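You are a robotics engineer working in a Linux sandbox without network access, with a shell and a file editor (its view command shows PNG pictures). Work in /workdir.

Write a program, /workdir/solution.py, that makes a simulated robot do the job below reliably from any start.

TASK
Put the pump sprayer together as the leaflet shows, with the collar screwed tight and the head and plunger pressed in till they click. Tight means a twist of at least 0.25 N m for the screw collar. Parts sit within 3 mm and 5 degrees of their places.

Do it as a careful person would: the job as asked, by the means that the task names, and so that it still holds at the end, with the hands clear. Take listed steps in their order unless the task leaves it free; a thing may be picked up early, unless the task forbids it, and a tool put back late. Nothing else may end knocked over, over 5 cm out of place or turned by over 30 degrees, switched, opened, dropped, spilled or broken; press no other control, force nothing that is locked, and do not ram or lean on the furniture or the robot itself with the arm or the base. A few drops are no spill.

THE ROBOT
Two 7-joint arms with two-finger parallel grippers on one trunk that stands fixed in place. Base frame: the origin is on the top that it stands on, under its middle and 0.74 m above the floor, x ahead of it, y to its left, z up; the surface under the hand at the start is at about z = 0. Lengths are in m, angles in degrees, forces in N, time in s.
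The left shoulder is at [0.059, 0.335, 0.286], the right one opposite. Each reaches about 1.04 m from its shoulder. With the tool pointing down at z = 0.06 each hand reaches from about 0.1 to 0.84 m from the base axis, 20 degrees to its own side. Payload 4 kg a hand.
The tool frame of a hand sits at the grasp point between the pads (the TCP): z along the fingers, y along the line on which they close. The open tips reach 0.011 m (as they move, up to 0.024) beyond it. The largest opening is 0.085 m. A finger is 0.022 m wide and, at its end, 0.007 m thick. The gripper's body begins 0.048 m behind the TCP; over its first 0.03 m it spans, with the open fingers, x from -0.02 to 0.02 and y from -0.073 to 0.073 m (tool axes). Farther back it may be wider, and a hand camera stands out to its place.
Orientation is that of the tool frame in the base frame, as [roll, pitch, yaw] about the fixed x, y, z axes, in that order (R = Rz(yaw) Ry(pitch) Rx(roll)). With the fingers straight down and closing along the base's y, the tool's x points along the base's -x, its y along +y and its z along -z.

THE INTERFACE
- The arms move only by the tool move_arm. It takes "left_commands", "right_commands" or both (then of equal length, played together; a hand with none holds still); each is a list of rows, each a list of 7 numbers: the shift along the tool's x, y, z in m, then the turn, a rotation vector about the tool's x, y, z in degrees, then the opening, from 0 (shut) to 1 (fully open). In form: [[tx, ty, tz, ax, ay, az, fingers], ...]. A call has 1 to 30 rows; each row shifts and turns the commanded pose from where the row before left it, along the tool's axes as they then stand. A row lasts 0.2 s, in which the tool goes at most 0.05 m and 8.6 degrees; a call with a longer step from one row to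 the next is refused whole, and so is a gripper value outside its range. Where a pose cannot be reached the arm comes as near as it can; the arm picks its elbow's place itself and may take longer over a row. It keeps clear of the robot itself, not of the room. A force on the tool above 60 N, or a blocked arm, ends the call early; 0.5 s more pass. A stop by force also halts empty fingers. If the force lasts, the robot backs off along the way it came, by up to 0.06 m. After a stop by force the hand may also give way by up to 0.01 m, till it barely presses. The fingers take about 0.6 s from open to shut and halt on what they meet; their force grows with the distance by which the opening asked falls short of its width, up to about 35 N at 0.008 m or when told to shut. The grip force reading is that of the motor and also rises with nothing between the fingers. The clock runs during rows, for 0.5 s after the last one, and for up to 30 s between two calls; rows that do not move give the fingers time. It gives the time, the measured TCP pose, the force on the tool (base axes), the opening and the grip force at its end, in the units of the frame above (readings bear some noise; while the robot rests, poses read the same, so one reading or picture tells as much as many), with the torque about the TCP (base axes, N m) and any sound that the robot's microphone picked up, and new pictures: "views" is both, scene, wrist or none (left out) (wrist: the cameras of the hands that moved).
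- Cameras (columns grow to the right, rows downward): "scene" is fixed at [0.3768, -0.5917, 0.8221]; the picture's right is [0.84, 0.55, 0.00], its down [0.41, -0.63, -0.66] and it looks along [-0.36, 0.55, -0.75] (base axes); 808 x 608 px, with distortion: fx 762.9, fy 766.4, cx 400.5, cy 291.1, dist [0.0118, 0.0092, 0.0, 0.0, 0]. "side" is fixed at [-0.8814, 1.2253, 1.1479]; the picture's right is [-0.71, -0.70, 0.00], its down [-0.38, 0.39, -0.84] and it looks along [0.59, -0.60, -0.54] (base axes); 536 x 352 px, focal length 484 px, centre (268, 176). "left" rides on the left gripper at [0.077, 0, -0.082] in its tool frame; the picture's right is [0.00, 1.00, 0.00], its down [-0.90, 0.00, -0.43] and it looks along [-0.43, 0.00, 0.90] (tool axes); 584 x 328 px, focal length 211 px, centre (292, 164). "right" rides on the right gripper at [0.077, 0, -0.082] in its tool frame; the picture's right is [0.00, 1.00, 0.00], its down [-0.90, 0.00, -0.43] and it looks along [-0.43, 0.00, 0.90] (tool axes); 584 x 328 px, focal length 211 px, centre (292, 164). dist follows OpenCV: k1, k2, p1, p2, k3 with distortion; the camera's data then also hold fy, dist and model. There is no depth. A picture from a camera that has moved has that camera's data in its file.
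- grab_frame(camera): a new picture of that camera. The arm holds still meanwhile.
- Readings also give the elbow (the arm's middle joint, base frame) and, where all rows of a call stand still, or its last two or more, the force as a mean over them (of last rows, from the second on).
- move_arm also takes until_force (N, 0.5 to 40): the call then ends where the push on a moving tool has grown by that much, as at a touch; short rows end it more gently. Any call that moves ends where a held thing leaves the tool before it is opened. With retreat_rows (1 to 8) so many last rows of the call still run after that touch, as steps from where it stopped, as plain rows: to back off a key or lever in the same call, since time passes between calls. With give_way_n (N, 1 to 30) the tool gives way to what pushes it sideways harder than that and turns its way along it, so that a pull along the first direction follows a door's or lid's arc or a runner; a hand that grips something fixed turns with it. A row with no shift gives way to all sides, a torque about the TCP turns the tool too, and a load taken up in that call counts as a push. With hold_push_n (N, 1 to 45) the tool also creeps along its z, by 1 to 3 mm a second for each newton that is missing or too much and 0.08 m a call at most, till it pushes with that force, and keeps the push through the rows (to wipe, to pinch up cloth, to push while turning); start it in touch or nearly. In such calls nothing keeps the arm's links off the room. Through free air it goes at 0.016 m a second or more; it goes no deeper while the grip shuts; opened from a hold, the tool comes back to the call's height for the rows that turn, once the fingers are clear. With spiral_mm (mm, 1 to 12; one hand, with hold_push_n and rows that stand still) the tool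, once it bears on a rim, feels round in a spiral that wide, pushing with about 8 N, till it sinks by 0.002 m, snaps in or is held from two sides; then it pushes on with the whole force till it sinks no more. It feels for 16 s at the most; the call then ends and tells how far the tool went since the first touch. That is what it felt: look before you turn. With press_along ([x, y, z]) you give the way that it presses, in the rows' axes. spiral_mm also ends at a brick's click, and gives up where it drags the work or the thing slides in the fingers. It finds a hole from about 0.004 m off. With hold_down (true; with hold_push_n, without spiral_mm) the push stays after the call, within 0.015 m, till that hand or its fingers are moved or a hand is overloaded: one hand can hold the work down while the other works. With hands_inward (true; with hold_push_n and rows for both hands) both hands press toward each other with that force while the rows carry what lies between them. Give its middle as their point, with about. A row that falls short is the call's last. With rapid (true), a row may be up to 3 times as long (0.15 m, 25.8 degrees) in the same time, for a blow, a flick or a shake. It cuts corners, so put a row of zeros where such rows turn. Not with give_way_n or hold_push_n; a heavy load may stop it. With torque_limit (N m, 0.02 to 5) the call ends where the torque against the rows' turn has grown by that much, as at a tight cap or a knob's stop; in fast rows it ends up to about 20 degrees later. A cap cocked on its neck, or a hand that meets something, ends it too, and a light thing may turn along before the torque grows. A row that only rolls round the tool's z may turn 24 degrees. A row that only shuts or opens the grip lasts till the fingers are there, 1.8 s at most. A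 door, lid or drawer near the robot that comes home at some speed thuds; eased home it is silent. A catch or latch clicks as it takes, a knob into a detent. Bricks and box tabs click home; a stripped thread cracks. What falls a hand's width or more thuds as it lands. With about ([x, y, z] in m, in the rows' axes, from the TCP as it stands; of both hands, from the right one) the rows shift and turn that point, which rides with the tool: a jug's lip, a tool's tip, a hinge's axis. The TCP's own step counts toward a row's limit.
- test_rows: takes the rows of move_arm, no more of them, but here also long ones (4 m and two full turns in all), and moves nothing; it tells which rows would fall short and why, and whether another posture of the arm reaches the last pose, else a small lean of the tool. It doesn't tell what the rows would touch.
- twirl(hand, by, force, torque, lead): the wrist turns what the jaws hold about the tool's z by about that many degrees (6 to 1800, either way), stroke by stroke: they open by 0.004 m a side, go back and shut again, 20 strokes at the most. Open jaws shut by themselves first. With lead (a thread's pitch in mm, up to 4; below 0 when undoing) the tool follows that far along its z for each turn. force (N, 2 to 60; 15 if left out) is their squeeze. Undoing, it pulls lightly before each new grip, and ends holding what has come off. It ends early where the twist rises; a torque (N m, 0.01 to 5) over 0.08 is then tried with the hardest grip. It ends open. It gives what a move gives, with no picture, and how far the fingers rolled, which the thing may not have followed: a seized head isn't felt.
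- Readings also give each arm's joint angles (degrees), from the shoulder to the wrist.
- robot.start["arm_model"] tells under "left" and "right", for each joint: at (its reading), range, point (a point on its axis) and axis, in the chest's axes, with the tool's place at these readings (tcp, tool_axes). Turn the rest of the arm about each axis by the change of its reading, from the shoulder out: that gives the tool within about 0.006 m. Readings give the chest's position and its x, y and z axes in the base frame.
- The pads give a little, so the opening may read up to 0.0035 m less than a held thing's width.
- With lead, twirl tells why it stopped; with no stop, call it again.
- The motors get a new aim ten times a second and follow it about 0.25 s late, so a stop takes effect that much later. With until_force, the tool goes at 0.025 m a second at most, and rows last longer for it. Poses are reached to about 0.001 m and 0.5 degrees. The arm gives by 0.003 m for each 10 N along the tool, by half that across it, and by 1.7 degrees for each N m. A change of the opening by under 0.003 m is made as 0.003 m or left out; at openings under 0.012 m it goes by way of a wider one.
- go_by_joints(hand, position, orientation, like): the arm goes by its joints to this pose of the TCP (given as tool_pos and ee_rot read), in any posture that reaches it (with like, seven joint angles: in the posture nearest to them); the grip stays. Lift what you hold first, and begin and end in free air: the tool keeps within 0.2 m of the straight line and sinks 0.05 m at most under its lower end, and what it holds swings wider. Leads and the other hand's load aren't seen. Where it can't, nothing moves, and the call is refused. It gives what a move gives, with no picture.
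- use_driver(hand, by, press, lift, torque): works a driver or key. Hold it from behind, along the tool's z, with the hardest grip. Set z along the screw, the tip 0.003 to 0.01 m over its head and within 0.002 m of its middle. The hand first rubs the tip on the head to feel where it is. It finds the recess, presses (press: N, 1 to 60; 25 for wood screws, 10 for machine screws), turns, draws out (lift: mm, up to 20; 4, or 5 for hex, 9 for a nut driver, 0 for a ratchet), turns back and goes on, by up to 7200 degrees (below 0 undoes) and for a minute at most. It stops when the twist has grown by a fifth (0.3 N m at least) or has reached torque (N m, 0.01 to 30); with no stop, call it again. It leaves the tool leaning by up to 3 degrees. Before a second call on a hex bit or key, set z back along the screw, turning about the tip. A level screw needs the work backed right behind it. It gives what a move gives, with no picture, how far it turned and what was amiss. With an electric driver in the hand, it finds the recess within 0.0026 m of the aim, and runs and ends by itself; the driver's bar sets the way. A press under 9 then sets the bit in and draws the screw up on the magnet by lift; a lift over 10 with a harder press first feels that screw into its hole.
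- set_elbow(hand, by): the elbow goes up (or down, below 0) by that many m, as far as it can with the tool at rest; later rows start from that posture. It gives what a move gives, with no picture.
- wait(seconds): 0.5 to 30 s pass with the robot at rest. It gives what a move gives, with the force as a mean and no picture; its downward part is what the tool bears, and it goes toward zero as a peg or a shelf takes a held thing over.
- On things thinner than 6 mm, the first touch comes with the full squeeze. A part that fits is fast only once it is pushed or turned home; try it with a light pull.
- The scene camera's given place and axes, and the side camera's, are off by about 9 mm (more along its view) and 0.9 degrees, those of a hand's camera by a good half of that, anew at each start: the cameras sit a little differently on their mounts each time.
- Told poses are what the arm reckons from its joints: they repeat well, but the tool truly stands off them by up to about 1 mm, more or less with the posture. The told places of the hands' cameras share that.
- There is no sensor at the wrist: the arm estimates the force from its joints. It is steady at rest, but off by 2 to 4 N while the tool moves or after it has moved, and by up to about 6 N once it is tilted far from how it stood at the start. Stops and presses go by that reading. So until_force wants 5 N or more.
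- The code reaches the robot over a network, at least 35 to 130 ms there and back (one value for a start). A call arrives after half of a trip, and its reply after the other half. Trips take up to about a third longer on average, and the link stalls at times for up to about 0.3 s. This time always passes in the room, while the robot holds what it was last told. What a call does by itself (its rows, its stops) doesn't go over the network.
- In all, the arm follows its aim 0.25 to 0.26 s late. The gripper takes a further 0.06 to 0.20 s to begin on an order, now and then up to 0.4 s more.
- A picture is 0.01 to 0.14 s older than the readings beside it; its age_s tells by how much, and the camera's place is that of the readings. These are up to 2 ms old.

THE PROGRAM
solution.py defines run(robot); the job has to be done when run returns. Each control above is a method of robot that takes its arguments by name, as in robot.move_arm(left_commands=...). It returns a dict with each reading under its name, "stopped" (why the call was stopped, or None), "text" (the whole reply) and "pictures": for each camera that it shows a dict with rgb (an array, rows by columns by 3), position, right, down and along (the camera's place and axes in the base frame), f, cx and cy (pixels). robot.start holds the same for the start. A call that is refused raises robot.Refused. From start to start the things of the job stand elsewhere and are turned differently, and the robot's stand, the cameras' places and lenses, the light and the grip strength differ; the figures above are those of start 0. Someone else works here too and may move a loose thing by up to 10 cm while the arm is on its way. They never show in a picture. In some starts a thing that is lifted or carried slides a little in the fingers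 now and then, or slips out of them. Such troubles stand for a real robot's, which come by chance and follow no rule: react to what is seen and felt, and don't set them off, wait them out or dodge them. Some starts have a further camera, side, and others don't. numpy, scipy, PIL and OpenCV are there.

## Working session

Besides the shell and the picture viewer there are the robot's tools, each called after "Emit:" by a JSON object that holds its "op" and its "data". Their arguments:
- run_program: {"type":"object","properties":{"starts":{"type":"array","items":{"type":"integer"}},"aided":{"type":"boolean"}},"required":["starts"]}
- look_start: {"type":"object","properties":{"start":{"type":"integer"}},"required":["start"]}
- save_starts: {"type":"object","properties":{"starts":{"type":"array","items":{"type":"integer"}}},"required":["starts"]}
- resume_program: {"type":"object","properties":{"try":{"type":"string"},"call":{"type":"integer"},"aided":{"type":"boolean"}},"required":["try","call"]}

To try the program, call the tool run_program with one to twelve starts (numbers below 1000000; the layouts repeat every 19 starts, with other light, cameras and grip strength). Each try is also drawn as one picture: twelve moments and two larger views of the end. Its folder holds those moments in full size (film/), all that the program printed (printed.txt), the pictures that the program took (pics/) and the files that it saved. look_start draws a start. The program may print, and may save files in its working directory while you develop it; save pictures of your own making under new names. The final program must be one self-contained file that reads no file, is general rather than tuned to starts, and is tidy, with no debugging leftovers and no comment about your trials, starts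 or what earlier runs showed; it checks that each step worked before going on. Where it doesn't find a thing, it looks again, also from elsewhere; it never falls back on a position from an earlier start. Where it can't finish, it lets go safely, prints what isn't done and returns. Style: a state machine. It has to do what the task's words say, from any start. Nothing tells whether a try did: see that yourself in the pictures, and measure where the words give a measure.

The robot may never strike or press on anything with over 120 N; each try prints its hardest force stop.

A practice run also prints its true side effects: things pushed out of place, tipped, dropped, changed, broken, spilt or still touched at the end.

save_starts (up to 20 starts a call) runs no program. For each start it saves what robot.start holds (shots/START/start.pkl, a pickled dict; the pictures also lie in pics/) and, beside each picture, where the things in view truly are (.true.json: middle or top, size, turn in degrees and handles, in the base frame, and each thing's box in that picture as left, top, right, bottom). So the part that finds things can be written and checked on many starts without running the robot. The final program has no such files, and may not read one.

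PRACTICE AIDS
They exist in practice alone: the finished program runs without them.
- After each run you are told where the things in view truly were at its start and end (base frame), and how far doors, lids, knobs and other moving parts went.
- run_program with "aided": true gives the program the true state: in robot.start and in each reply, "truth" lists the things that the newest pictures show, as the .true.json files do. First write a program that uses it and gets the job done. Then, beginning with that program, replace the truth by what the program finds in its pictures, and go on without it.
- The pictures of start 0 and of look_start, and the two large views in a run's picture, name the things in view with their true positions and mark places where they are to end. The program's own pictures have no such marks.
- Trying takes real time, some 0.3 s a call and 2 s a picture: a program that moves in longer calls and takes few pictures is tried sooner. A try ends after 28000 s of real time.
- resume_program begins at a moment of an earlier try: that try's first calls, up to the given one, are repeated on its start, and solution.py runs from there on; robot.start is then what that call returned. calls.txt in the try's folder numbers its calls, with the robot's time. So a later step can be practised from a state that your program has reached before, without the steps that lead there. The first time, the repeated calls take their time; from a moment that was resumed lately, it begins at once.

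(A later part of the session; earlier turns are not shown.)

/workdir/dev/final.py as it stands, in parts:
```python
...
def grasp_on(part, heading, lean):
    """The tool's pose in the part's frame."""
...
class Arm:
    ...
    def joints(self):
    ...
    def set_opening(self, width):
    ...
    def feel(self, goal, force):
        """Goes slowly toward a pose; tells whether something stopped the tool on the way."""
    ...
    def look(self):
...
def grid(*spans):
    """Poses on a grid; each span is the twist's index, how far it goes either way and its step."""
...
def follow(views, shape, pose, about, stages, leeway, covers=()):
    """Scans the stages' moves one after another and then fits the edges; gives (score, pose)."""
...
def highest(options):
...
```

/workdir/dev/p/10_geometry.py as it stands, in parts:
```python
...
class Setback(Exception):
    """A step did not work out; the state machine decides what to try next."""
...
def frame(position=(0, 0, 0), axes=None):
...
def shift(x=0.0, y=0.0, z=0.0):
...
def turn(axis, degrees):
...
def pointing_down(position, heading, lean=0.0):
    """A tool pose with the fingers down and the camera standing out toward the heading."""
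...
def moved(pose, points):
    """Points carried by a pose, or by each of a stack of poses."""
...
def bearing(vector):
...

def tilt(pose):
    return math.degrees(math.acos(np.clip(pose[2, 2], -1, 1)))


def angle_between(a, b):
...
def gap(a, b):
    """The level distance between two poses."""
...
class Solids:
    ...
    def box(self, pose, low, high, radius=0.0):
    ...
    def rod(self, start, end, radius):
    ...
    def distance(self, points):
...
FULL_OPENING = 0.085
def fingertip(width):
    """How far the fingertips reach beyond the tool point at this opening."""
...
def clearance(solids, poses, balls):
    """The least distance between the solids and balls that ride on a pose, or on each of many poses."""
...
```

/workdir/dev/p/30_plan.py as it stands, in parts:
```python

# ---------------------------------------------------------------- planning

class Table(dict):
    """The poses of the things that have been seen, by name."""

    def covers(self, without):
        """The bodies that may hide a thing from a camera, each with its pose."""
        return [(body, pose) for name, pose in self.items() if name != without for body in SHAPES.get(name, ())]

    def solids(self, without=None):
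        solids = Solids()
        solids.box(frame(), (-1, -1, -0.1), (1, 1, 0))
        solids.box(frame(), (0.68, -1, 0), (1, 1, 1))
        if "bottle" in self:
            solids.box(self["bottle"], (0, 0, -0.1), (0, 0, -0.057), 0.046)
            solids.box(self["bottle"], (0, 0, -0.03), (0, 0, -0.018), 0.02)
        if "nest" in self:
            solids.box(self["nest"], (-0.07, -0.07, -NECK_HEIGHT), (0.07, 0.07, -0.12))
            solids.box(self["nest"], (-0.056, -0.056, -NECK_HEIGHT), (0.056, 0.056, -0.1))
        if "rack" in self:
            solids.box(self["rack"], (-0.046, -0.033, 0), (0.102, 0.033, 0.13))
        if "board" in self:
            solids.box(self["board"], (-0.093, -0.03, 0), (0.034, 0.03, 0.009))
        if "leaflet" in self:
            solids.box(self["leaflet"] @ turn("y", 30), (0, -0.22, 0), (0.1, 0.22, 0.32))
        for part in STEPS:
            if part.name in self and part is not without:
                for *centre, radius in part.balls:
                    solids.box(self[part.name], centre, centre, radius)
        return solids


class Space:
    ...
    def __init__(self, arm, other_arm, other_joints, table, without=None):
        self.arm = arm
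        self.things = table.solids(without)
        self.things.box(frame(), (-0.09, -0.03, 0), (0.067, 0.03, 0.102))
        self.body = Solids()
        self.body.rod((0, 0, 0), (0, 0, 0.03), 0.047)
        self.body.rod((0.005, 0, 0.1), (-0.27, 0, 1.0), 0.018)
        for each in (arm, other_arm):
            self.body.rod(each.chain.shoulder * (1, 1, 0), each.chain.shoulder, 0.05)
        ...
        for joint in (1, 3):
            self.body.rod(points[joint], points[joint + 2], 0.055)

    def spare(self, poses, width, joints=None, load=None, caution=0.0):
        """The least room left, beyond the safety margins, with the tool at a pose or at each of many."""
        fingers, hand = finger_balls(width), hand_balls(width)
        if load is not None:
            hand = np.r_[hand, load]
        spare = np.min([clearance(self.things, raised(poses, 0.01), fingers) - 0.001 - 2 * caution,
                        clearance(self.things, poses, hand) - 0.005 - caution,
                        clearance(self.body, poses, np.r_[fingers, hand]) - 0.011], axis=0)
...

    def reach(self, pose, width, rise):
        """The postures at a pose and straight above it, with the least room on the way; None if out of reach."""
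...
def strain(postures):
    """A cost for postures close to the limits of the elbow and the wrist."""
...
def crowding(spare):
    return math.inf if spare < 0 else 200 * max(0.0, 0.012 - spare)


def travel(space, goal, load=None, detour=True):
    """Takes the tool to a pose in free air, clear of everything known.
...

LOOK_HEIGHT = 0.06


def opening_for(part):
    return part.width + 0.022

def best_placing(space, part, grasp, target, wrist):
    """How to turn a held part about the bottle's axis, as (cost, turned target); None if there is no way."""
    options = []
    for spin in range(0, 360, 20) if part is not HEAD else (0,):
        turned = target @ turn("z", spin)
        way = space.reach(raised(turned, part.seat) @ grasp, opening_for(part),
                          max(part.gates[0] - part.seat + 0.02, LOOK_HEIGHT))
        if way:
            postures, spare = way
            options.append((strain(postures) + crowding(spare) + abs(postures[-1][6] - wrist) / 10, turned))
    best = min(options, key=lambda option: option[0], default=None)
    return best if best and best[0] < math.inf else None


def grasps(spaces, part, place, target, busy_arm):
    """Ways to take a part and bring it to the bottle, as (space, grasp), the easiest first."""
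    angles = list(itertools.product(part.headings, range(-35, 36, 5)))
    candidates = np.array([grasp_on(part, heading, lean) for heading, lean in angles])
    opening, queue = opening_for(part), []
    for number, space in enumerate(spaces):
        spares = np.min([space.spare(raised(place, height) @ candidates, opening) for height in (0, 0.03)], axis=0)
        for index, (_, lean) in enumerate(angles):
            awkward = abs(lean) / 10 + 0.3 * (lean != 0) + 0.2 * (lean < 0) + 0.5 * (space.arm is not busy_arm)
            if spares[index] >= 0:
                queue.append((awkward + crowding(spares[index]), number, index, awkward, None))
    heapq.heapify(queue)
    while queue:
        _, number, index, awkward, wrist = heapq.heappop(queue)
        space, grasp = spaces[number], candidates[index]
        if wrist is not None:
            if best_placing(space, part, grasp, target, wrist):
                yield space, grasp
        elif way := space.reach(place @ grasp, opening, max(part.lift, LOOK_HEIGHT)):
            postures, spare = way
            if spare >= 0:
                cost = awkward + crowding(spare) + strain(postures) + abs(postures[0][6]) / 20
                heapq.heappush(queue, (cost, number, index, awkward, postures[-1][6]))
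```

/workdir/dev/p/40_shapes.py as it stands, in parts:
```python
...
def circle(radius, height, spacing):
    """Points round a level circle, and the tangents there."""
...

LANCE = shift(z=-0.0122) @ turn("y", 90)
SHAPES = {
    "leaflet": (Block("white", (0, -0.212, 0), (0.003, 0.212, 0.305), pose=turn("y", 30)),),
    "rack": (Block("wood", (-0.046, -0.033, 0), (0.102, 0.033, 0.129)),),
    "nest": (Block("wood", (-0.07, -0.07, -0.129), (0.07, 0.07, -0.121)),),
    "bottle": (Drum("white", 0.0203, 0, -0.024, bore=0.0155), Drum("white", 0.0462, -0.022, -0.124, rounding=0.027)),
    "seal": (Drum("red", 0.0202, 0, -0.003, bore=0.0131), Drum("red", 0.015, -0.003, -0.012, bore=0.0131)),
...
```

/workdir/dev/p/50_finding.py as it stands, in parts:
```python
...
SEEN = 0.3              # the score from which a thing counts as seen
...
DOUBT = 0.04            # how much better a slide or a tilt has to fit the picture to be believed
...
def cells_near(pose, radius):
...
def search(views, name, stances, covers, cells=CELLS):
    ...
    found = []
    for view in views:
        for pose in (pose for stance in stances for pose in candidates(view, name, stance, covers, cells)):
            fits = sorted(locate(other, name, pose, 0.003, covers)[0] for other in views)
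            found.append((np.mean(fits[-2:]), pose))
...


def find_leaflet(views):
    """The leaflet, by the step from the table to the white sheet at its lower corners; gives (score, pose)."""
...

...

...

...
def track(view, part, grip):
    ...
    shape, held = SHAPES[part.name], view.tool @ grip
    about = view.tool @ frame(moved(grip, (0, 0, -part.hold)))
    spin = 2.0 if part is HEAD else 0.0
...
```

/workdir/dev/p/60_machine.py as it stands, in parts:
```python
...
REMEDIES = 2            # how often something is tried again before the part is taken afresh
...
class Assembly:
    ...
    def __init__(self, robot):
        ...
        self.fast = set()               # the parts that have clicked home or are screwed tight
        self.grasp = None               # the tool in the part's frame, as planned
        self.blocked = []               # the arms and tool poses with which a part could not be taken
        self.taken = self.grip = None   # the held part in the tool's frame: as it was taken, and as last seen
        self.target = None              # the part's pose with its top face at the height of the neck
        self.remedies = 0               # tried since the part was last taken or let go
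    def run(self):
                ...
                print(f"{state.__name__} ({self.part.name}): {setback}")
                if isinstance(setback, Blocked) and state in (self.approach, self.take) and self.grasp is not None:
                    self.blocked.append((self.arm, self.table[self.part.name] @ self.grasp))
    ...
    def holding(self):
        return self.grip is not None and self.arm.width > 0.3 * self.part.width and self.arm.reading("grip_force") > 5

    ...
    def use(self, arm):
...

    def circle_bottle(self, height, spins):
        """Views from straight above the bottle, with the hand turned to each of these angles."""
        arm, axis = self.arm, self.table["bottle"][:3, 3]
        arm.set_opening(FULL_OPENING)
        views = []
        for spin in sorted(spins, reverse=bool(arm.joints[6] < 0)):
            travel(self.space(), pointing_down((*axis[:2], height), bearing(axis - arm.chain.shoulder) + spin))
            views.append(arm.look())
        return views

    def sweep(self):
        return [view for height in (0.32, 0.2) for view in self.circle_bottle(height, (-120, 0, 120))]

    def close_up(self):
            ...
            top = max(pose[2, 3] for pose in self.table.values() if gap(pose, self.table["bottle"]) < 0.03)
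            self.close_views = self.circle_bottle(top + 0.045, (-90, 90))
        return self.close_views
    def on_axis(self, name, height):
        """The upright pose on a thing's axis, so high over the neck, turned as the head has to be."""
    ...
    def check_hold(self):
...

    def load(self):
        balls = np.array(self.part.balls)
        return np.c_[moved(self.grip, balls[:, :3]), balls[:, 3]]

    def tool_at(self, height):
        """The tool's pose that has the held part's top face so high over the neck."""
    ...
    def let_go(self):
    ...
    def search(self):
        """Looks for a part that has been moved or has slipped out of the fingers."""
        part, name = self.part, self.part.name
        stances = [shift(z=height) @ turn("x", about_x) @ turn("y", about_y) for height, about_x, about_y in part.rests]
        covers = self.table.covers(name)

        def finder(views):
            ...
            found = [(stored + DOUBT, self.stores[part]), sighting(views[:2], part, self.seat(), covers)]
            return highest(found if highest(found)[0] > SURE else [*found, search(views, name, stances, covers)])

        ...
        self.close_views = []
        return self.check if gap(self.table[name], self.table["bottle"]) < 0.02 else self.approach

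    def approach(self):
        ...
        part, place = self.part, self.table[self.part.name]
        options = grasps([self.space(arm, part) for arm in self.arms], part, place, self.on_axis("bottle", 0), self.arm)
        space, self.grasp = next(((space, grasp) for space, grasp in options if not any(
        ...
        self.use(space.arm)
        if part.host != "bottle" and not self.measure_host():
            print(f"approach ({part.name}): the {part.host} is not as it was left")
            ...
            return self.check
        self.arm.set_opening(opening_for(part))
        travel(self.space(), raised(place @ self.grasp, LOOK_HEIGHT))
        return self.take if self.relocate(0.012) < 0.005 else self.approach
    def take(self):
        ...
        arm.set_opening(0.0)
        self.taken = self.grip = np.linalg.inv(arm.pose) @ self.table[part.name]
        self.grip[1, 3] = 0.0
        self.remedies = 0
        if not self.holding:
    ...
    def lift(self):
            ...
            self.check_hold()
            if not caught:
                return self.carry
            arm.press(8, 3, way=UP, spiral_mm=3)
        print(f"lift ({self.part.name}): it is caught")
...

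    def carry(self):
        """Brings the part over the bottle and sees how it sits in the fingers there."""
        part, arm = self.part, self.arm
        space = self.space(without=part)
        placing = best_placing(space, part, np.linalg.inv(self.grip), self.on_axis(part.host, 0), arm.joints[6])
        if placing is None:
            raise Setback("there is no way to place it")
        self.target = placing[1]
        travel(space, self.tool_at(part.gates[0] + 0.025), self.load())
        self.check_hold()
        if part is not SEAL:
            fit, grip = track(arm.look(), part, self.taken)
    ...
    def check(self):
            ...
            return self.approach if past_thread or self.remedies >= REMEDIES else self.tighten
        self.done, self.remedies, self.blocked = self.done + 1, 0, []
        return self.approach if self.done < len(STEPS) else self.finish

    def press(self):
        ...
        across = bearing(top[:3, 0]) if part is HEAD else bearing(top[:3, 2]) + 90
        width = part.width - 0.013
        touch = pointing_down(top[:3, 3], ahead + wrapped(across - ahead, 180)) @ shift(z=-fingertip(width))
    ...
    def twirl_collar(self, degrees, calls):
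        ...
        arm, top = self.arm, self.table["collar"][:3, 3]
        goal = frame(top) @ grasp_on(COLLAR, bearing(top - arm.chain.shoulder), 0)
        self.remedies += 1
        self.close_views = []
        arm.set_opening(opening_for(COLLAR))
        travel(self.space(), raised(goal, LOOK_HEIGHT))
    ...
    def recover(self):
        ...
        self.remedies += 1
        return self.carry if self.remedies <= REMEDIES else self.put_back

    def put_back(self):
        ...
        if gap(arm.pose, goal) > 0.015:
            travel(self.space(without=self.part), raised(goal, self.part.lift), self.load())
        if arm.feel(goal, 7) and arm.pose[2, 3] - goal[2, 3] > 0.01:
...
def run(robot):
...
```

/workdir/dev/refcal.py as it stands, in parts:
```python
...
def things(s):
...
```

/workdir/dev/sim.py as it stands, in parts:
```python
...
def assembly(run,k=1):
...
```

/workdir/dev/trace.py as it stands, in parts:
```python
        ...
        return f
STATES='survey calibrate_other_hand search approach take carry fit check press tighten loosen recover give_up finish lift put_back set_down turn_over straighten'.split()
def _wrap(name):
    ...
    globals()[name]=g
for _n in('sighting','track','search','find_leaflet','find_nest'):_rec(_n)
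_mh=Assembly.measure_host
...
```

```bash
cd /workdir; rm -rf dev/p_old; cp -r dev/p dev/p_old; cat > dev/p/15_parts.py <<'E'


# ---------------------------------------------------------------- the parts

@dataclass(frozen=True, eq=False)
class Handle:
    """A round place where the fingers can close on a part."""
    pose: np.ndarray    # its middle in the part's frame, with z along its axis
    width: float
    bite: float         # how far the fingertips reach past its middle
    leans: range = range(-70, 71, 5)    # of the tool against its axis
    headings: range = range(0, 360, 5)

    @property
    def opening(self):
        return self.width + 0.022

    def grasp(self, heading, lean):
        """The tool's pose in the part's frame."""
        middle = (0, 0, 0.005 * abs(math.sin(math.radians(lean))))
        return self.pose @ pointing_down(middle, heading, lean) @ shift(z=self.bite - fingertip(self.width))

    def squared(self, grip):
        """The part's pose in the tool frame once the pads have centred this place and lie flat on it."""
        held, between_pads = grip @ self.pose, (1, 0, 1)
        spin = Rotation.align_vectors([held[:3, 2] * between_pads], [held[:3, 2]])[0].as_matrix()
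        return frame(held[:3, 3] * between_pads, spin @ held[:3, :3]) @ np.linalg.inv(self.pose)


@dataclass(frozen=True, eq=False)
class Part:
    name: str
    host: str           # the thing on whose axis it goes
    handle: Handle      # by which it is put in
    spare: Handle       # by which it can be moved when it has fallen
    stored: float       # the height of the top face where it waits
    lift: float         # how far it has to rise to come free
    gates: tuple        # heights of the top face over the neck at which an edge has to find a hole
    seat: float         # the height of the top face over the neck when it is in place
    push: float         # the force that takes it home
    balls: tuple        # its shape, as rows of x, y, z and radius
    rests: tuple        # the ways to rest on the table, the handiest first
    clicks: bool = False


def resting(height, tip=0.0, roll=0.0):
    return shift(z=height) @ turn("y", tip) @ turn("x", roll)


CROSSWISE = (*range(-120, -59, 10), *range(60, 121, 10))
LANCE = resting(-0.0122, tip=90)

SEAL = Part("seal", "bottle", Handle(shift(z=-0.003), 0.040, 0.005), Handle(resting(-0.009, 180), 0.030, 0.004),
            stored=0.012, lift=0.04, gates=(0.012,), seat=0.004, push=8.0,
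            balls=((0, 0, -0.012, 0.02),),
            rests=(resting(0.012), resting(0, 180), resting(0.02, 90)))
BARREL = Part("barrel", "bottle", Handle(shift(z=-0.016), 0.024, 0.012), Handle(shift(z=-0.07), 0.025, 0.008, CROSSWISE),
              stored=0.170, lift=0.135, gates=(0.160, 0.106), seat=0.044, push=10.0,
              balls=((0, 0, -0.012, 0.013), (0, 0, -0.038, 0.02), (0, 0, -0.065, 0.013), (0, 0, -0.09, 0.013),
                     (0, 0, -0.12, 0.008), (0, 0, -0.148, 0.008), (0, 0, -0.16, 0.008)),
              rests=(resting(0.024, 83.4), resting(0.072, 64), resting(0.112, 46), resting(0.013, 100)))
COLLAR = Part("collar", "barrel", Handle(shift(z=-0.009), 0.052, 0.008), Handle(resting(-0.013, 180), 0.052, 0.008),
              stored=0.022, lift=0.04, gates=(0.066, 0.047, 0.030), seat=0.021, push=8.0,
              balls=((0, 0, -0.018, 0.028),),
              rests=(resting(0.022), resting(0, 180), resting(0.026, 90)))
HEAD = Part("head", "barrel", Handle(shift(z=-0.012), 0.038, 0.011, headings=(0, 180)),
            Handle(LANCE @ shift(z=0.034), 0.011, 0.006, CROSSWISE),
            stored=0.040, lift=0.05, gates=(0.075,), seat=0.044, push=30.0, clicks=True,
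            balls=((0, 0, -0.018, 0.021), (-0.035, 0, -0.013, 0.014), (-0.06, 0, -0.013, 0.014),
                   (-0.083, 0, -0.013, 0.014), (0.035, 0, -0.013, 0.01), (0.06, 0, -0.013, 0.01),
                   (0.086, 0, -0.013, 0.01)),
            rests=(resting(0.031), resting(0.019, roll=90), resting(0.019, roll=-90), resting(0, roll=180)))
PLUNGER = Part("plunger", "head", Handle(shift(z=-0.009), 0.034, 0.009), Handle(shift(z=-0.055), 0.008, 0.006, CROSSWISE),
               stored=0.158, lift=0.11, gates=(0.162,), seat=0.072, push=25.0, clicks=True,
               balls=((0, 0, -0.016, 0.018), (0, 0, -0.05, 0.011), (0, 0, -0.08, 0.011), (0, 0, -0.108, 0.011)),
               rests=(resting(0.018, 84.9), resting(0.118), resting(0.056, 65), resting(0.084, 47), resting(0.016, 102)))
STEPS = (SEAL, BARREL, COLLAR, HEAD, PLUNGER)

NECK_HEIGHT = 0.129
COLLAR_TIGHT = 0.012    # the collar's top over the neck once it is screwed down
THREAD_PITCH = 3.0      # mm
TIGHTENING = 0.4        # N m


def balls_at(part, pose):
    balls = np.array(part.balls)
    return np.c_[moved(pose, balls[:, :3]), balls[:, 3]]


def middle_of(part, pose):
    return balls_at(part, pose)[:, :3].mean(0)
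E
python - <<'E'
def sub(path, old, new, count=1):
    s=open(path).read()
    assert old in s, (path, old)
    open(path,'w').write(s.replace(old,new,count))
sub('dev/p/40_shapes.py','''LANCE = shift(z=-0.0122) @ turn("y", 90)
''','')
sub('dev/p/10_geometry.py','''def tilt(pose):
    return math.degrees(math.acos(np.clip(pose[2, 2], -1, 1)))
''','''def tilt(poses):
    """The angle between the vertical and the z axis of a pose, or of each of a stack of poses."""
    return np.degrees(np.arccos(np.clip(poses[..., 2, 2], -1, 1)))
''')
p='dev/p/30_plan.py'
sub(p,'''        solids.box(frame(), (-1, -1, -0.1), (1, 1, 0))
''','')
sub(p,'''# ---------------------------------------------------------------- planning
''','''# ---------------------------------------------------------------- planning

LOOK_HEIGHT = 0.06
SPOTS = np.array([(x, y, 0.0) for x in np.arange(0.12, 0.37, 0.06) for y in np.arange(-0.24, 0.25, 0.06)])
ATTITUDES = np.array([pointing_down((0, 0, 0), 0, lean) @ turn("x", roll)
                      for lean in range(-40, 66, 5) for roll in range(-40, 41, 5) if abs(roll) + abs(lean) / 2 <= 40])

''')
sub(p,'''            self.body.rod(points[joint], points[joint + 2], 0.055)
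''','''            self.body.rod(points[joint], points[joint + 2], 0.055)
        room = np.minimum(self.things.distance(SPOTS), self.body.distance(SPOTS))
        self.free_spots = SPOTS[np.argsort(-room)[:4]]
        self.things.box(frame(), (-1, -1, -0.1), (1, 1, 0))
''')
sub(p,'''        spare = np.min([clearance(self.things, raised(poses, 0.01), fingers) - 0.001 - 2 * caution,
''','''        tips = clearance(self.things, poses, fingers) - 0.0015      # they may come close to what lies below them
        spare = np.min([np.where(tips < 0, tips, clearance(self.things, raised(poses, 0.01), fingers) - 0.001 - 2 * caution),
''')
s=open(p).read()
s=s[:s.index('LOOK_HEIGHT = 0.06\n\n\ndef opening_for')]+'''def best_placing(space, part, grasp, target, wrist):
    """The target of a held part, turned about the bottle's axis to suit the arm; None if there is no way."""
    options = []
    for spin in range(0, 360, 20) if part is not HEAD else (0,):
        turned = target @ turn("z", spin)
        way = space.reach(raised(turned, part.seat) @ grasp, part.handle.opening,
                          max(part.gates[0] - part.seat + 0.02, LOOK_HEIGHT))
        if way and way[1] >= 0:
            postures, spare = way
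            options.append((strain(postures) + crowding(spare) + abs(postures[-1][6] - wrist) / 10, turned))
    return min(options, key=lambda option: option[0], default=(0, None))[1]


def upset(part, grips):
    """How far a held part would be from its handiest way to rest, for each of the hand's attitudes over the table."""
    return np.abs(tilt(ATTITUDES @ grips[..., None, :, :]) - tilt(part.rests[0])) + (180 - tilt(ATTITUDES)) / 10


def best_laying(space, part, grip, opening):
    """The tool's pose that sets a held part down on a free spot as handily as it can; None if there is none."""
    for attitude in ATTITUDES[np.argsort(upset(part, grip))]:
        balls = balls_at(part, attitude @ grip)
        over_spot = frame((*-balls[:, :2].mean(0), 0.003 - (balls[:, 2] - balls[:, 3]).min())) @ attitude
        poses = np.array([frame(spot) @ turn("z", heading) @ over_spot
                          for spot in space.free_spots for heading in range(0, 360, 30)])
        for pose in poses[space.spare(poses, opening) >= 0]:
            way = space.reach(pose, opening, LOOK_HEIGHT)
            if way and way[1] >= 0 and strain(way[0]) < 1:
                return pose
    return None


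def grasps(spaces, busy_arm, part, place, handles, bother):
    """The ways in which an arm can take a part, as (space, handle, grasp, wrist angle), the easiest first.

    The function bother rates a stack of grasps by how well they suit what comes next.
    """
    queue, order = [], itertools.count()
    for handle, space in itertools.product(handles, spaces):
        candidates = np.array([handle.grasp(*angles) for angles in itertools.product(handle.headings, handle.leans)])
        costs = bother(candidates) + 0.5 * (space.arm is not busy_arm)
        spares = np.min([space.spare(raised(place, up) @ candidates, handle.opening) for up in (0, 0.03)], axis=0)
        queue += [(cost + crowding(spare), next(order), cost, space, handle, grasp, None)
                  for cost, spare, grasp in zip(costs, spares, candidates) if spare >= 0]
    heapq.heapify(queue)
    while queue:
        _, number, cost, space, handle, grasp, wrist = heapq.heappop(queue)
        if wrist is not None:
            yield space, handle, grasp, wrist
        elif (way := space.reach(place @ grasp, handle.opening, max(part.lift, LOOK_HEIGHT))) and way[1] >= 0:
            postures, spare = way
            total = cost + crowding(spare) + strain(postures) + abs(postures[0][6]) / 20
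            heapq.heappush(queue, (total, number, cost, space, handle, grasp, postures[-1][6]))


def plans(spaces, busy_arm, part, place, target):
    """Ways to take a part, as (arm, handle, grasp, direct): to put it in directly, or else to lay it down first."""
    def slant(candidates):
        angle = 180 - np.minimum(tilt(candidates), tilt(place @ candidates))
        return angle / 10 + 0.3 * (angle > 1) + 0.2 * (candidates[:, 2, 0] < -0.01)

    def remainder(candidates):
        return upset(part, np.linalg.inv(candidates)).min(1) / 10 + (180 - tilt(place @ candidates)) / 30

    for space, handle, grasp, wrist in grasps(spaces, busy_arm, part, place, [part.handle], slant):
        if best_placing(space, part, grasp, target, wrist) is not None:
            yield space.arm, handle, grasp, True
    for space, handle, grasp, _ in grasps(spaces, busy_arm, part, place, [part.spare], remainder):
        if best_laying(space, part, np.linalg.inv(grasp), handle.opening) is not None:
            yield space.arm, handle, grasp, False
'''
s=s.replace('''    return math.inf if spare < 0 else 200 * max(0.0, 0.012 - spare)''','''    return 200 * max(0.0, 0.012 - spare)''')
open(p,'w').write(s)

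f='dev/p/50_finding.py'
sub(f,'''    for view in views:
        for pose in (pose for stance in stances for pose in candidates(view, name, stance, covers, cells)):
''','''    for stance, view in itertools.product(stances, views):
        for pose in candidates(view, name, stance, covers, cells):
''')
sub(f,'''def find_leaflet(views):''','''def find_fallen(views, part, near, covers):
    """How a fallen part lies, be it flat on the table or leaning on something; gives (score, pose)."""
    shape, found = SHAPES[part.name], []
    stages = [grid(*[(axis, 0.012, 0.0015) for axis in (0, 1, 2)]), grid(*[(axis, 15, 2.5) for axis in (3, 4, 5)])]
    for stance in part.rests:
        _, pose = search(views, part.name, [stance], covers, cells_near(near, 0.12))
        if pose is not None:
            fit, pose = follow(views, shape, pose, frame(pose[:3, 3]), [], (0.003, 0.003, 0, 0, 0, 3), covers)
            found.append((fit + DOUBT, pose))
            for _ in range(2):
                fit, pose = follow(views, shape, pose, frame(middle_of(part, pose)), stages, [0.01] * 3 + [10] * 3, covers)
            found.append((fit, pose))
    return highest(found)


def find_leaflet(views):''')
sub(f,'''frame(moved(grip, (0, 0, -part.hold)))''','''frame((grip @ part.handle.pose)[:3, 3])''')

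m='dev/p/60_machine.py'
sub(m,'''        self.grasp = None               # the tool in the part's frame, as planned
''','''        self.handle = SEAL.handle       # where the part is taken,
        self.grasp = frame()            # with the tool at this pose in its frame,
        self.errand = self.carry        # and the state that follows once it is lifted
''')
sub(m,''' and state in (self.approach, self.take) and self.grasp is not None:''',''' and state in (self.approach, self.take):''')
sub(m,'0.3 * self.part.width and','0.3 * self.handle.width and')
sub(m,'''    def circle_bottle(self, height, spins):
        """Views from straight above the bottle, with the hand turned to each of these angles."""
        arm, axis = self.arm, self.table["bottle"][:3, 3]
        arm.set_opening(FULL_OPENING)
        views = []
        for spin in sorted(spins, reverse=bool(arm.joints[6] < 0)):
            travel(self.space(), pointing_down((*axis[:2], height), bearing(axis - arm.chain.shoulder) + spin))
            views.append(arm.look())
        return views

    def sweep(self):
        return [view for height in (0.32, 0.2) for view in self.circle_bottle(height, (-120, 0, 120))]
''','''    def circle(self, point, height, spins):
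        """Views from over a point, as near to this height as there is room, with the hand turned to each angle."""
        arm, space, views = self.arm, self.space(), []
        arm.set_opening(FULL_OPENING)
        for spin in sorted(spins, reverse=bool(arm.joints[6] < 0)):
            lowest = pointing_down((*point[:2], height), bearing(point - arm.chain.shoulder) + spin)
            for pose in (raised(lowest, up) for up in (0, 0.06, 0.12, 0.18)):
                if (way := space.reach(pose, FULL_OPENING, 0)) and way[1] > 0.005:
                    travel(space, pose)
                    views.append(arm.look())
                    break
        if len(views) < 2:
            raise Setback("there is no room to look at it")
        return views

    def sweep(self):
        axis = self.table["bottle"][:3, 3]
        return [view for height in (0.32, 0.2) for view in self.circle(axis, height, (-120, 0, 120))]
''')
sub(m,'self.circle_bottle(top + 0.045, (-90, 90))','self.circle(self.table["bottle"][:3, 3], top + 0.045, (-90, 90))')
sub(m,'''    def load(self):
        balls = np.array(self.part.balls)
        return np.c_[moved(self.grip, balls[:, :3]), balls[:, 3]]
''','''    def carry_to(self, goal):
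        travel(self.space(without=self.part), goal, balls_at(self.part, self.grip))
        self.check_hold()
''')
sub(m,'''        self.grip = None
        self.arm.set_opening(opening_for(self.part))''','''        self.grip = None
        self.arm.set_opening(self.handle.opening)''')
sub(m,'''        part, name = self.part, self.part.name
        stances = [shift(z=height) @ turn("x", about_x) @ turn("y", about_y) for height, about_x, about_y in part.rests]
        covers = self.table.covers(name)
''','''        part, name = self.part, self.part.name
        covers = self.table.covers(name)
''')
sub(m,'search(views, name, stances, covers)])','search(views, name, part.rests, covers)])')
sub(m,'''        return self.check if gap(self.table[name], self.table["bottle"]) < 0.02 else self.approach
''','''        if gap(self.table[name], self.table["bottle"]) < 0.02:
            return self.check
        fallen = self.table[name] is not self.stores[part] and (self.taken is not None or tilt(self.table[name]) > 1)
        return self.inspect if fallen else self.approach

    def inspect(self):
        """Looks closely at a part that has fallen, from several sides, to see how it lies."""
        part, name = self.part, self.part.name
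        middle = middle_of(part, self.table[name])
        views = self.circle(np.clip(middle, (0.1, -0.4, 0), (0.4, 0.4, 0)), 0.13, (-120, 0, 120))
        fit, pose = find_fallen(views, part, self.table[name], self.table.covers(name))
        if fit < SEEN:
            raise Setback("it is not where it was last seen")
        self.table[name] = pose
        return self.approach
''')
s=open(m).read()
a=s.index('        options = grasps([self.space(arm, part)');b=s.index('        if part.host != "bottle" and not')
s=s[:a]+'''        spaces = [self.space(arm, part) for arm in self.arms]
        for arm, self.handle, self.grasp, direct in plans(spaces, self.arm, part, place, self.on_axis("bottle", 0)):
            if all(arm is not other or angle_between(pose, place @ self.grasp) > 25 for other, pose in self.blocked):
                break
        else:
            self.blocked = []
            raise Setback("there is no way to take it")
        self.errand = self.carry if direct else self.lay_down
        self.use(arm)
'''+s[b:]
open(m,'w').write(s)
sub(m,'''        self.arm.set_opening(opening_for(part))
        travel(self.space(), raised(place @''','''        self.arm.set_opening(self.handle.opening)
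        travel(self.space(), raised(place @''')
sub(m,'''        self.taken = self.grip = np.linalg.inv(arm.pose) @ self.table[part.name]
        self.grip[1, 3] = 0.0
''','''        self.taken = self.grip = self.handle.squared(np.linalg.inv(arm.pose) @ self.table[part.name])
''')
sub(m,'''            if not caught:
                return self.carry
''','''            if not caught:
                return self.errand
''')
sub(m,'''    def carry(self):''','''    def lay_down(self):
        """Sets a part that lay awkwardly down on a free spot, so that it can be taken the right way."""
        arm = self.arm
        goal = best_laying(self.space(without=self.part), self.part, self.grip, self.handle.opening)
        if goal is None:
            raise Setback("there is no place to lay it down")
        self.carry_to(raised(goal, 0.04))
        arm.feel(goal, 6)
        self.table[self.part.name] = arm.pose @ self.grip
        self.let_go()
        return self.inspect

    def carry(self):''')
sub(m,'''        space = self.space(without=part)
        placing = best_placing(space, part, np.linalg.inv(self.grip), self.on_axis(part.host, 0), arm.joints[6])
        if placing is None:
            raise Setback("there is no way to place it")
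        self.target = placing[1]
        travel(space, self.tool_at(part.gates[0] + 0.025), self.load())
        self.check_hold()
''','''        self.target = best_placing(self.space(without=part), part, np.linalg.inv(self.grip),
                                   self.on_axis(part.host, 0), arm.joints[6])
        if self.target is None:
            raise Setback("there is no way to place it")
        self.carry_to(self.tool_at(part.gates[0] + 0.025))
''')
sub(m,'''        self.done, self.remedies, self.blocked = self.done + 1, 0, []
''','''        self.done, self.remedies, self.blocked, self.taken = self.done + 1, 0, [], None
''')
sub(m,'width = part.width - 0.013','width = part.handle.width - 0.013')
sub(m,'frame(top) @ grasp_on(COLLAR, bearing(top - arm.chain.shoulder), 0)','frame(top) @ COLLAR.handle.grasp(bearing(top - arm.chain.shoulder), 0)')
sub(m,'''        arm.set_opening(opening_for(COLLAR))''','''        self.handle = COLLAR.handle
        arm.set_opening(self.handle.opening)''')
sub(m,'return self.carry if self.remedies <= REMEDIES else self.put_back','return self.errand if self.remedies <= REMEDIES else self.put_back')
sub(m,'travel(self.space(without=self.part), raised(goal, self.part.lift), self.load())','self.carry_to(raised(goal, self.part.lift))')
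E
sed -i "s/lift put_back set_down/lift put_back inspect lay_down set_down/; s/'search','find_leaflet'/'search','find_fallen','find_leaflet'/" dev/trace.py
dev/build.sh; awk 'length>120{print FILENAME": "FNR": "length}' dev/p/*.py
cat > dev/t_plans.py <<'E'
exec(open('/workdir/dev/sim.py').read())
def job(run):
    A,st,log,N=assembly(run);o=[]
    for part in STEPS:
        t=time.time();place=A.table[part.name]
        arm,h,g,d=next(plans([A.space(a,part) for a in A.arms],A.arm,part,place,A.on_axis('bottle',0)))
        old=[n for n in N if n['part']==part.name and n['state']=='take' and n['grip'] is not None]
        o.append('%s %s l%.0f(%s) %.1fs'%(part.name[:2],arm.side[0],math.degrees(math.asin(g[2,0])),'%.0f'%math.degrees(math.asin(np.linalg.inv(old[0]['grip'])[2,0])) if old else '',time.time()-t))
    return run[9:]+' '+' | '.join(o)
if __name__=='__main__':
    with Pool(2) as P:
        for o in P.imap(job,sorted(f.split('/')[3] for f in glob.glob('/workdir/runs/02[01]*/notes.pkl'))[:19]):print(o)
E
python dev/t_plans.py
```

```text
1618 solution.py
dev/p/15_parts.py: 57: 121
dev/p/15_parts.py: 73: 122
dev/p/15_parts.py: 76: 121
dev/p/30_plan.py: 64: 125
dev/p/50_finding.py: 72: 123
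119 se r l-10(-10) 2.1s | ba r l0(0) 2.4s | co l l0(0) 2.3s | he l l0(0) 0.1s | pl r l0(0) 2.1s
120 se r l5(5) 2.0s | ba r l0(0) 2.3s | co l l0(20) 2.4s | he l l0(1) 0.0s | pl r l0(0) 2.1s
121 se r l-5(1) 2.1s | ba r l0(-0) 2.4s | co l l0(0) 2.1s | he l l0(0) 0.1s | pl r l0(0) 2.2s
122 se r l-25(-25) 2.2s | ba r l0(-0) 2.5s | co l l0(0) 2.3s | he l l0(-0) 0.1s | pl r l0(-0) 2.2s
123 se r l-15(-15) 2.1s | ba r l0(0) 2.1s | co l l0(-0) 2.3s | he l l0(0) 0.1s | pl r l0(-0) 1.9s
124 se r l0(-20) 2.0s | ba r l0(-0) 2.4s | co l l-5(-5) 2.1s | he l l0(0) 0.1s | pl r l0(0) 2.2s
125 se r l-25(-25) 2.1s | ba r l0(-0) 2.5s | co l l0(-0) 2.3s | he l l0(0) 0.1s | pl r l0(0) 2.0s
126 se r l0(-25) 2.2s | ba r l0(0) 2.5s | co l l0(0) 2.0s | he l l0(-0) 0.1s | pl r l0(0) 2.1s
127 se r l0(0) 2.2s | ba r l0(-0) 2.4s | co l l0(0) 2.4s | he l l0(0) 0.1s | pl r l0(0) 2.3s
128 se r l20(20) 2.1s | ba r l0(0) 2.4s | co l l0(-0) 2.6s | he l l0(0) 0.1s | pl r l0(0) 2.1s
129 se r l5(0) 1.9s | ba r l0(-0) 2.0s | co l l0(0) 2.7s | he l l0(0) 0.1s | pl r l0(-0) 2.0s
130 se r l-5(-5) 2.0s | ba r l0(0) 2.2s | co l l0(0) 2.3s | he l l0(0) 0.1s | pl r l0(0) 2.0s
131 se r l-15(-15) 2.1s | ba r l0(-0) 2.4s | co l l0(0) 2.6s | he l l0(-0) 0.1s | pl r l0(0) 2.1s
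132 se r l0(-0) 2.1s | ba r l0(0) 2.4s | co l l0(-0) 2.6s | he l l0(-0) 0.0s | pl r l0(0) 2.2s
133 se r l-15(-15) 2.0s | ba r l-15(-15) 2.2s | co l l-5(-5) 2.3s | he l l0(0) 0.1s | pl r l0(0) 2.0s
134 se r l0(-0) 2.2s | ba r l0(-0) 2.5s | co l l-10(-10) 2.1s | he l l0(0) 0.1s | pl r l0(0) 2.1s
135 se r l0(-20) 2.1s | ba r l0(-0) 2.3s | co l l0() 2.4s | he l l0() 0.1s | pl r l0() 2.1s
136 se r l-5(-5) 2.1s | ba r l0(0) 2.3s | co l l0(0) 2.4s | he l l0(0) 0.1s | pl r l0(0) 2.0s
137 se r l10(10) 2.0s | ba r l0(-0) 2.9s | co l l0(-0) 2.3s | he l l0(0) 0.1s | pl r l0(0) 2.1s
```

```bash
cd /workdir && ls dev dev/p runs | head -120 && wc -l dev/p/* && cat dev/build.sh && cat dev/trace.py
```

```text
dev:
autofit.py
base.py
build.sh
cal1.py
data.py
dims.py
e1.py
e10.py
e2.py
e3.py
e4.py
e5.py
e6.py
e7.py
e8.py
e9.py
e_drop.py
final.py
geo1.py
held.py
kin.py
logger.py
mont.py
notes.py
offline.py
p
p_old
pic.py
refcal.py
refmounts.pkl
selfmounts.pkl
show.py
sim.py
t1.py
t_cal.py
t_cal2.py
t_fallen.py
t_lean.py
t_plan.py
t_plans.py
t_route.py
t_search.py
t_sight.py
t_track.py
trace.py
truth.py

dev/p:
10_geometry.py
15_parts.py
20_arm.py
30_plan.py
40_shapes.py
45_vision.py
50_finding.py
60_machine.py

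runs:
002_start1
003_start10
004_start10
005_start10
006_start10
007_start10
008_start10
009_start10
009_start14
009_start5
010_start10
010_start5
011_start0
011_start11
011_start3
011_start8
012_start0
012_start1
012_start11
012_start12
012_start13
012_start2
012_start3
012_start4
012_start6
012_start7
012_start8
012_start9
013_start10
014_start10
015_start10
015_start29
015_start48
015_start67
016_start15
016_start16
016_start17
016_start18
016_start19
016_start24
016_start26
016_start27
016_start30
016_start33
016_start46
016_start49
017_start100
017_start101
017_start102
017_start103
018_start100
018_start101
018_start102
018_start104
018_start105
018_start106
018_start107
018_start108
018_start109
018_start110
018_start111
  216 dev/p/10_geometry.py
   91 dev/p/15_parts.py
  105 dev/p/20_arm.py
  228 dev/p/30_plan.py
  129 dev/p/40_shapes.py
  197 dev/p/45_vision.py
  158 dev/p/50_finding.py
  444 dev/p/60_machine.py
 1568 total
#!/bin/sh
cd /workdir; cat dev/p/[1-6]*.py > dev/final.py
if [ "$1" = final ]; then cp dev/final.py solution.py; else cat dev/final.py dev/trace.py $1 > solution.py; fi
python -m pyflakes dev/final.py 2>/dev/null; python -c "exec(open('/workdir/solution.py').read())" && wc -l solution.py


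# ---- development wrapper
import pickle, traceback, time as _time
LOG=[];NOTES=[]
def pack(r):
    r={k:v for k,v in r.items() if k not in('text',)}
    if r.get('pictures'): r['pictures']={k:{**{a:b for a,b in p.items() if a!='rgb'},'png':cv2.imencode('.png',p['rgb'])[1].tobytes()} for k,p in r['pictures'].items()}
    return r
class Spy:
    def __init__(s,robot): s._r=robot;s.start=robot.start;s.Refused=robot.Refused;s.tag=''
    def __getattr__(s,n):
        def f(**kw):
            try:r=getattr(s._r,n)(**kw)
            except s.Refused as e: LOG.append((s.tag,n,kw,{'refused':str(e)}));raise
            LOG.append((s.tag,n,kw,pack(r)))
            return {k:v for k,v in r.items() if k!='truth'}
        return f
STATES='survey calibrate_other_hand search approach take carry fit check press tighten loosen recover give_up finish lift put_back inspect lay_down set_down turn_over straighten'.split()
def _wrap(name):
    fn=getattr(Assembly,name)
    def g(self):
        spy=self.link.robot;spy.tag=self.part.name+':'+name;part=self.part;t=_time.process_time();err=None
        try: return fn(self)
        except Setback as e: err=str(e);raise
        finally:
            NOTES.append(dict(i=len(LOG),state=name,part=part.name,err=err,table={k:v.copy() for k,v in self.table.items()},grip=None if self.grip is None else self.grip.copy(),taken=None if self.taken is None else self.taken.copy(),arm=self.arm.side,
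                mounts={a.side:a.camera.mount.copy() for a in self.arms if a.camera},gains={a.side:a.camera.gains for a in self.arms if a.camera},cpu=_time.process_time()-t,time=self.link.readings.get('time'),scores=SCORES[:]));SCORES.clear()
    g.__name__=name;setattr(Assembly,name,g)
for _n in STATES:
    if hasattr(Assembly,_n):_wrap(_n)
SCORES=[]
def _rec(name):
    fn=globals()[name]
    def g(*a,**k):
        r=fn(*a,**k);SCORES.append((name,round(float(r[0]),2)));return r
    globals()[name]=g
for _n in('sighting','track','search','find_fallen','find_leaflet','find_nest'):_rec(_n)
_mh=Assembly.measure_host
def _mh2(self):
    global follow
    f=follow;_rec('follow')
    try: return _mh(self)
    finally: follow=f
Assembly.measure_host=_mh2
def run(robot):
    spy=Spy(robot)
    try: Assembly(spy).run()
    finally:
        pickle.dump((pack(robot.start),LOG),open('log.pkl','wb'));pickle.dump(NOTES,open('notes.pkl','wb'))
```

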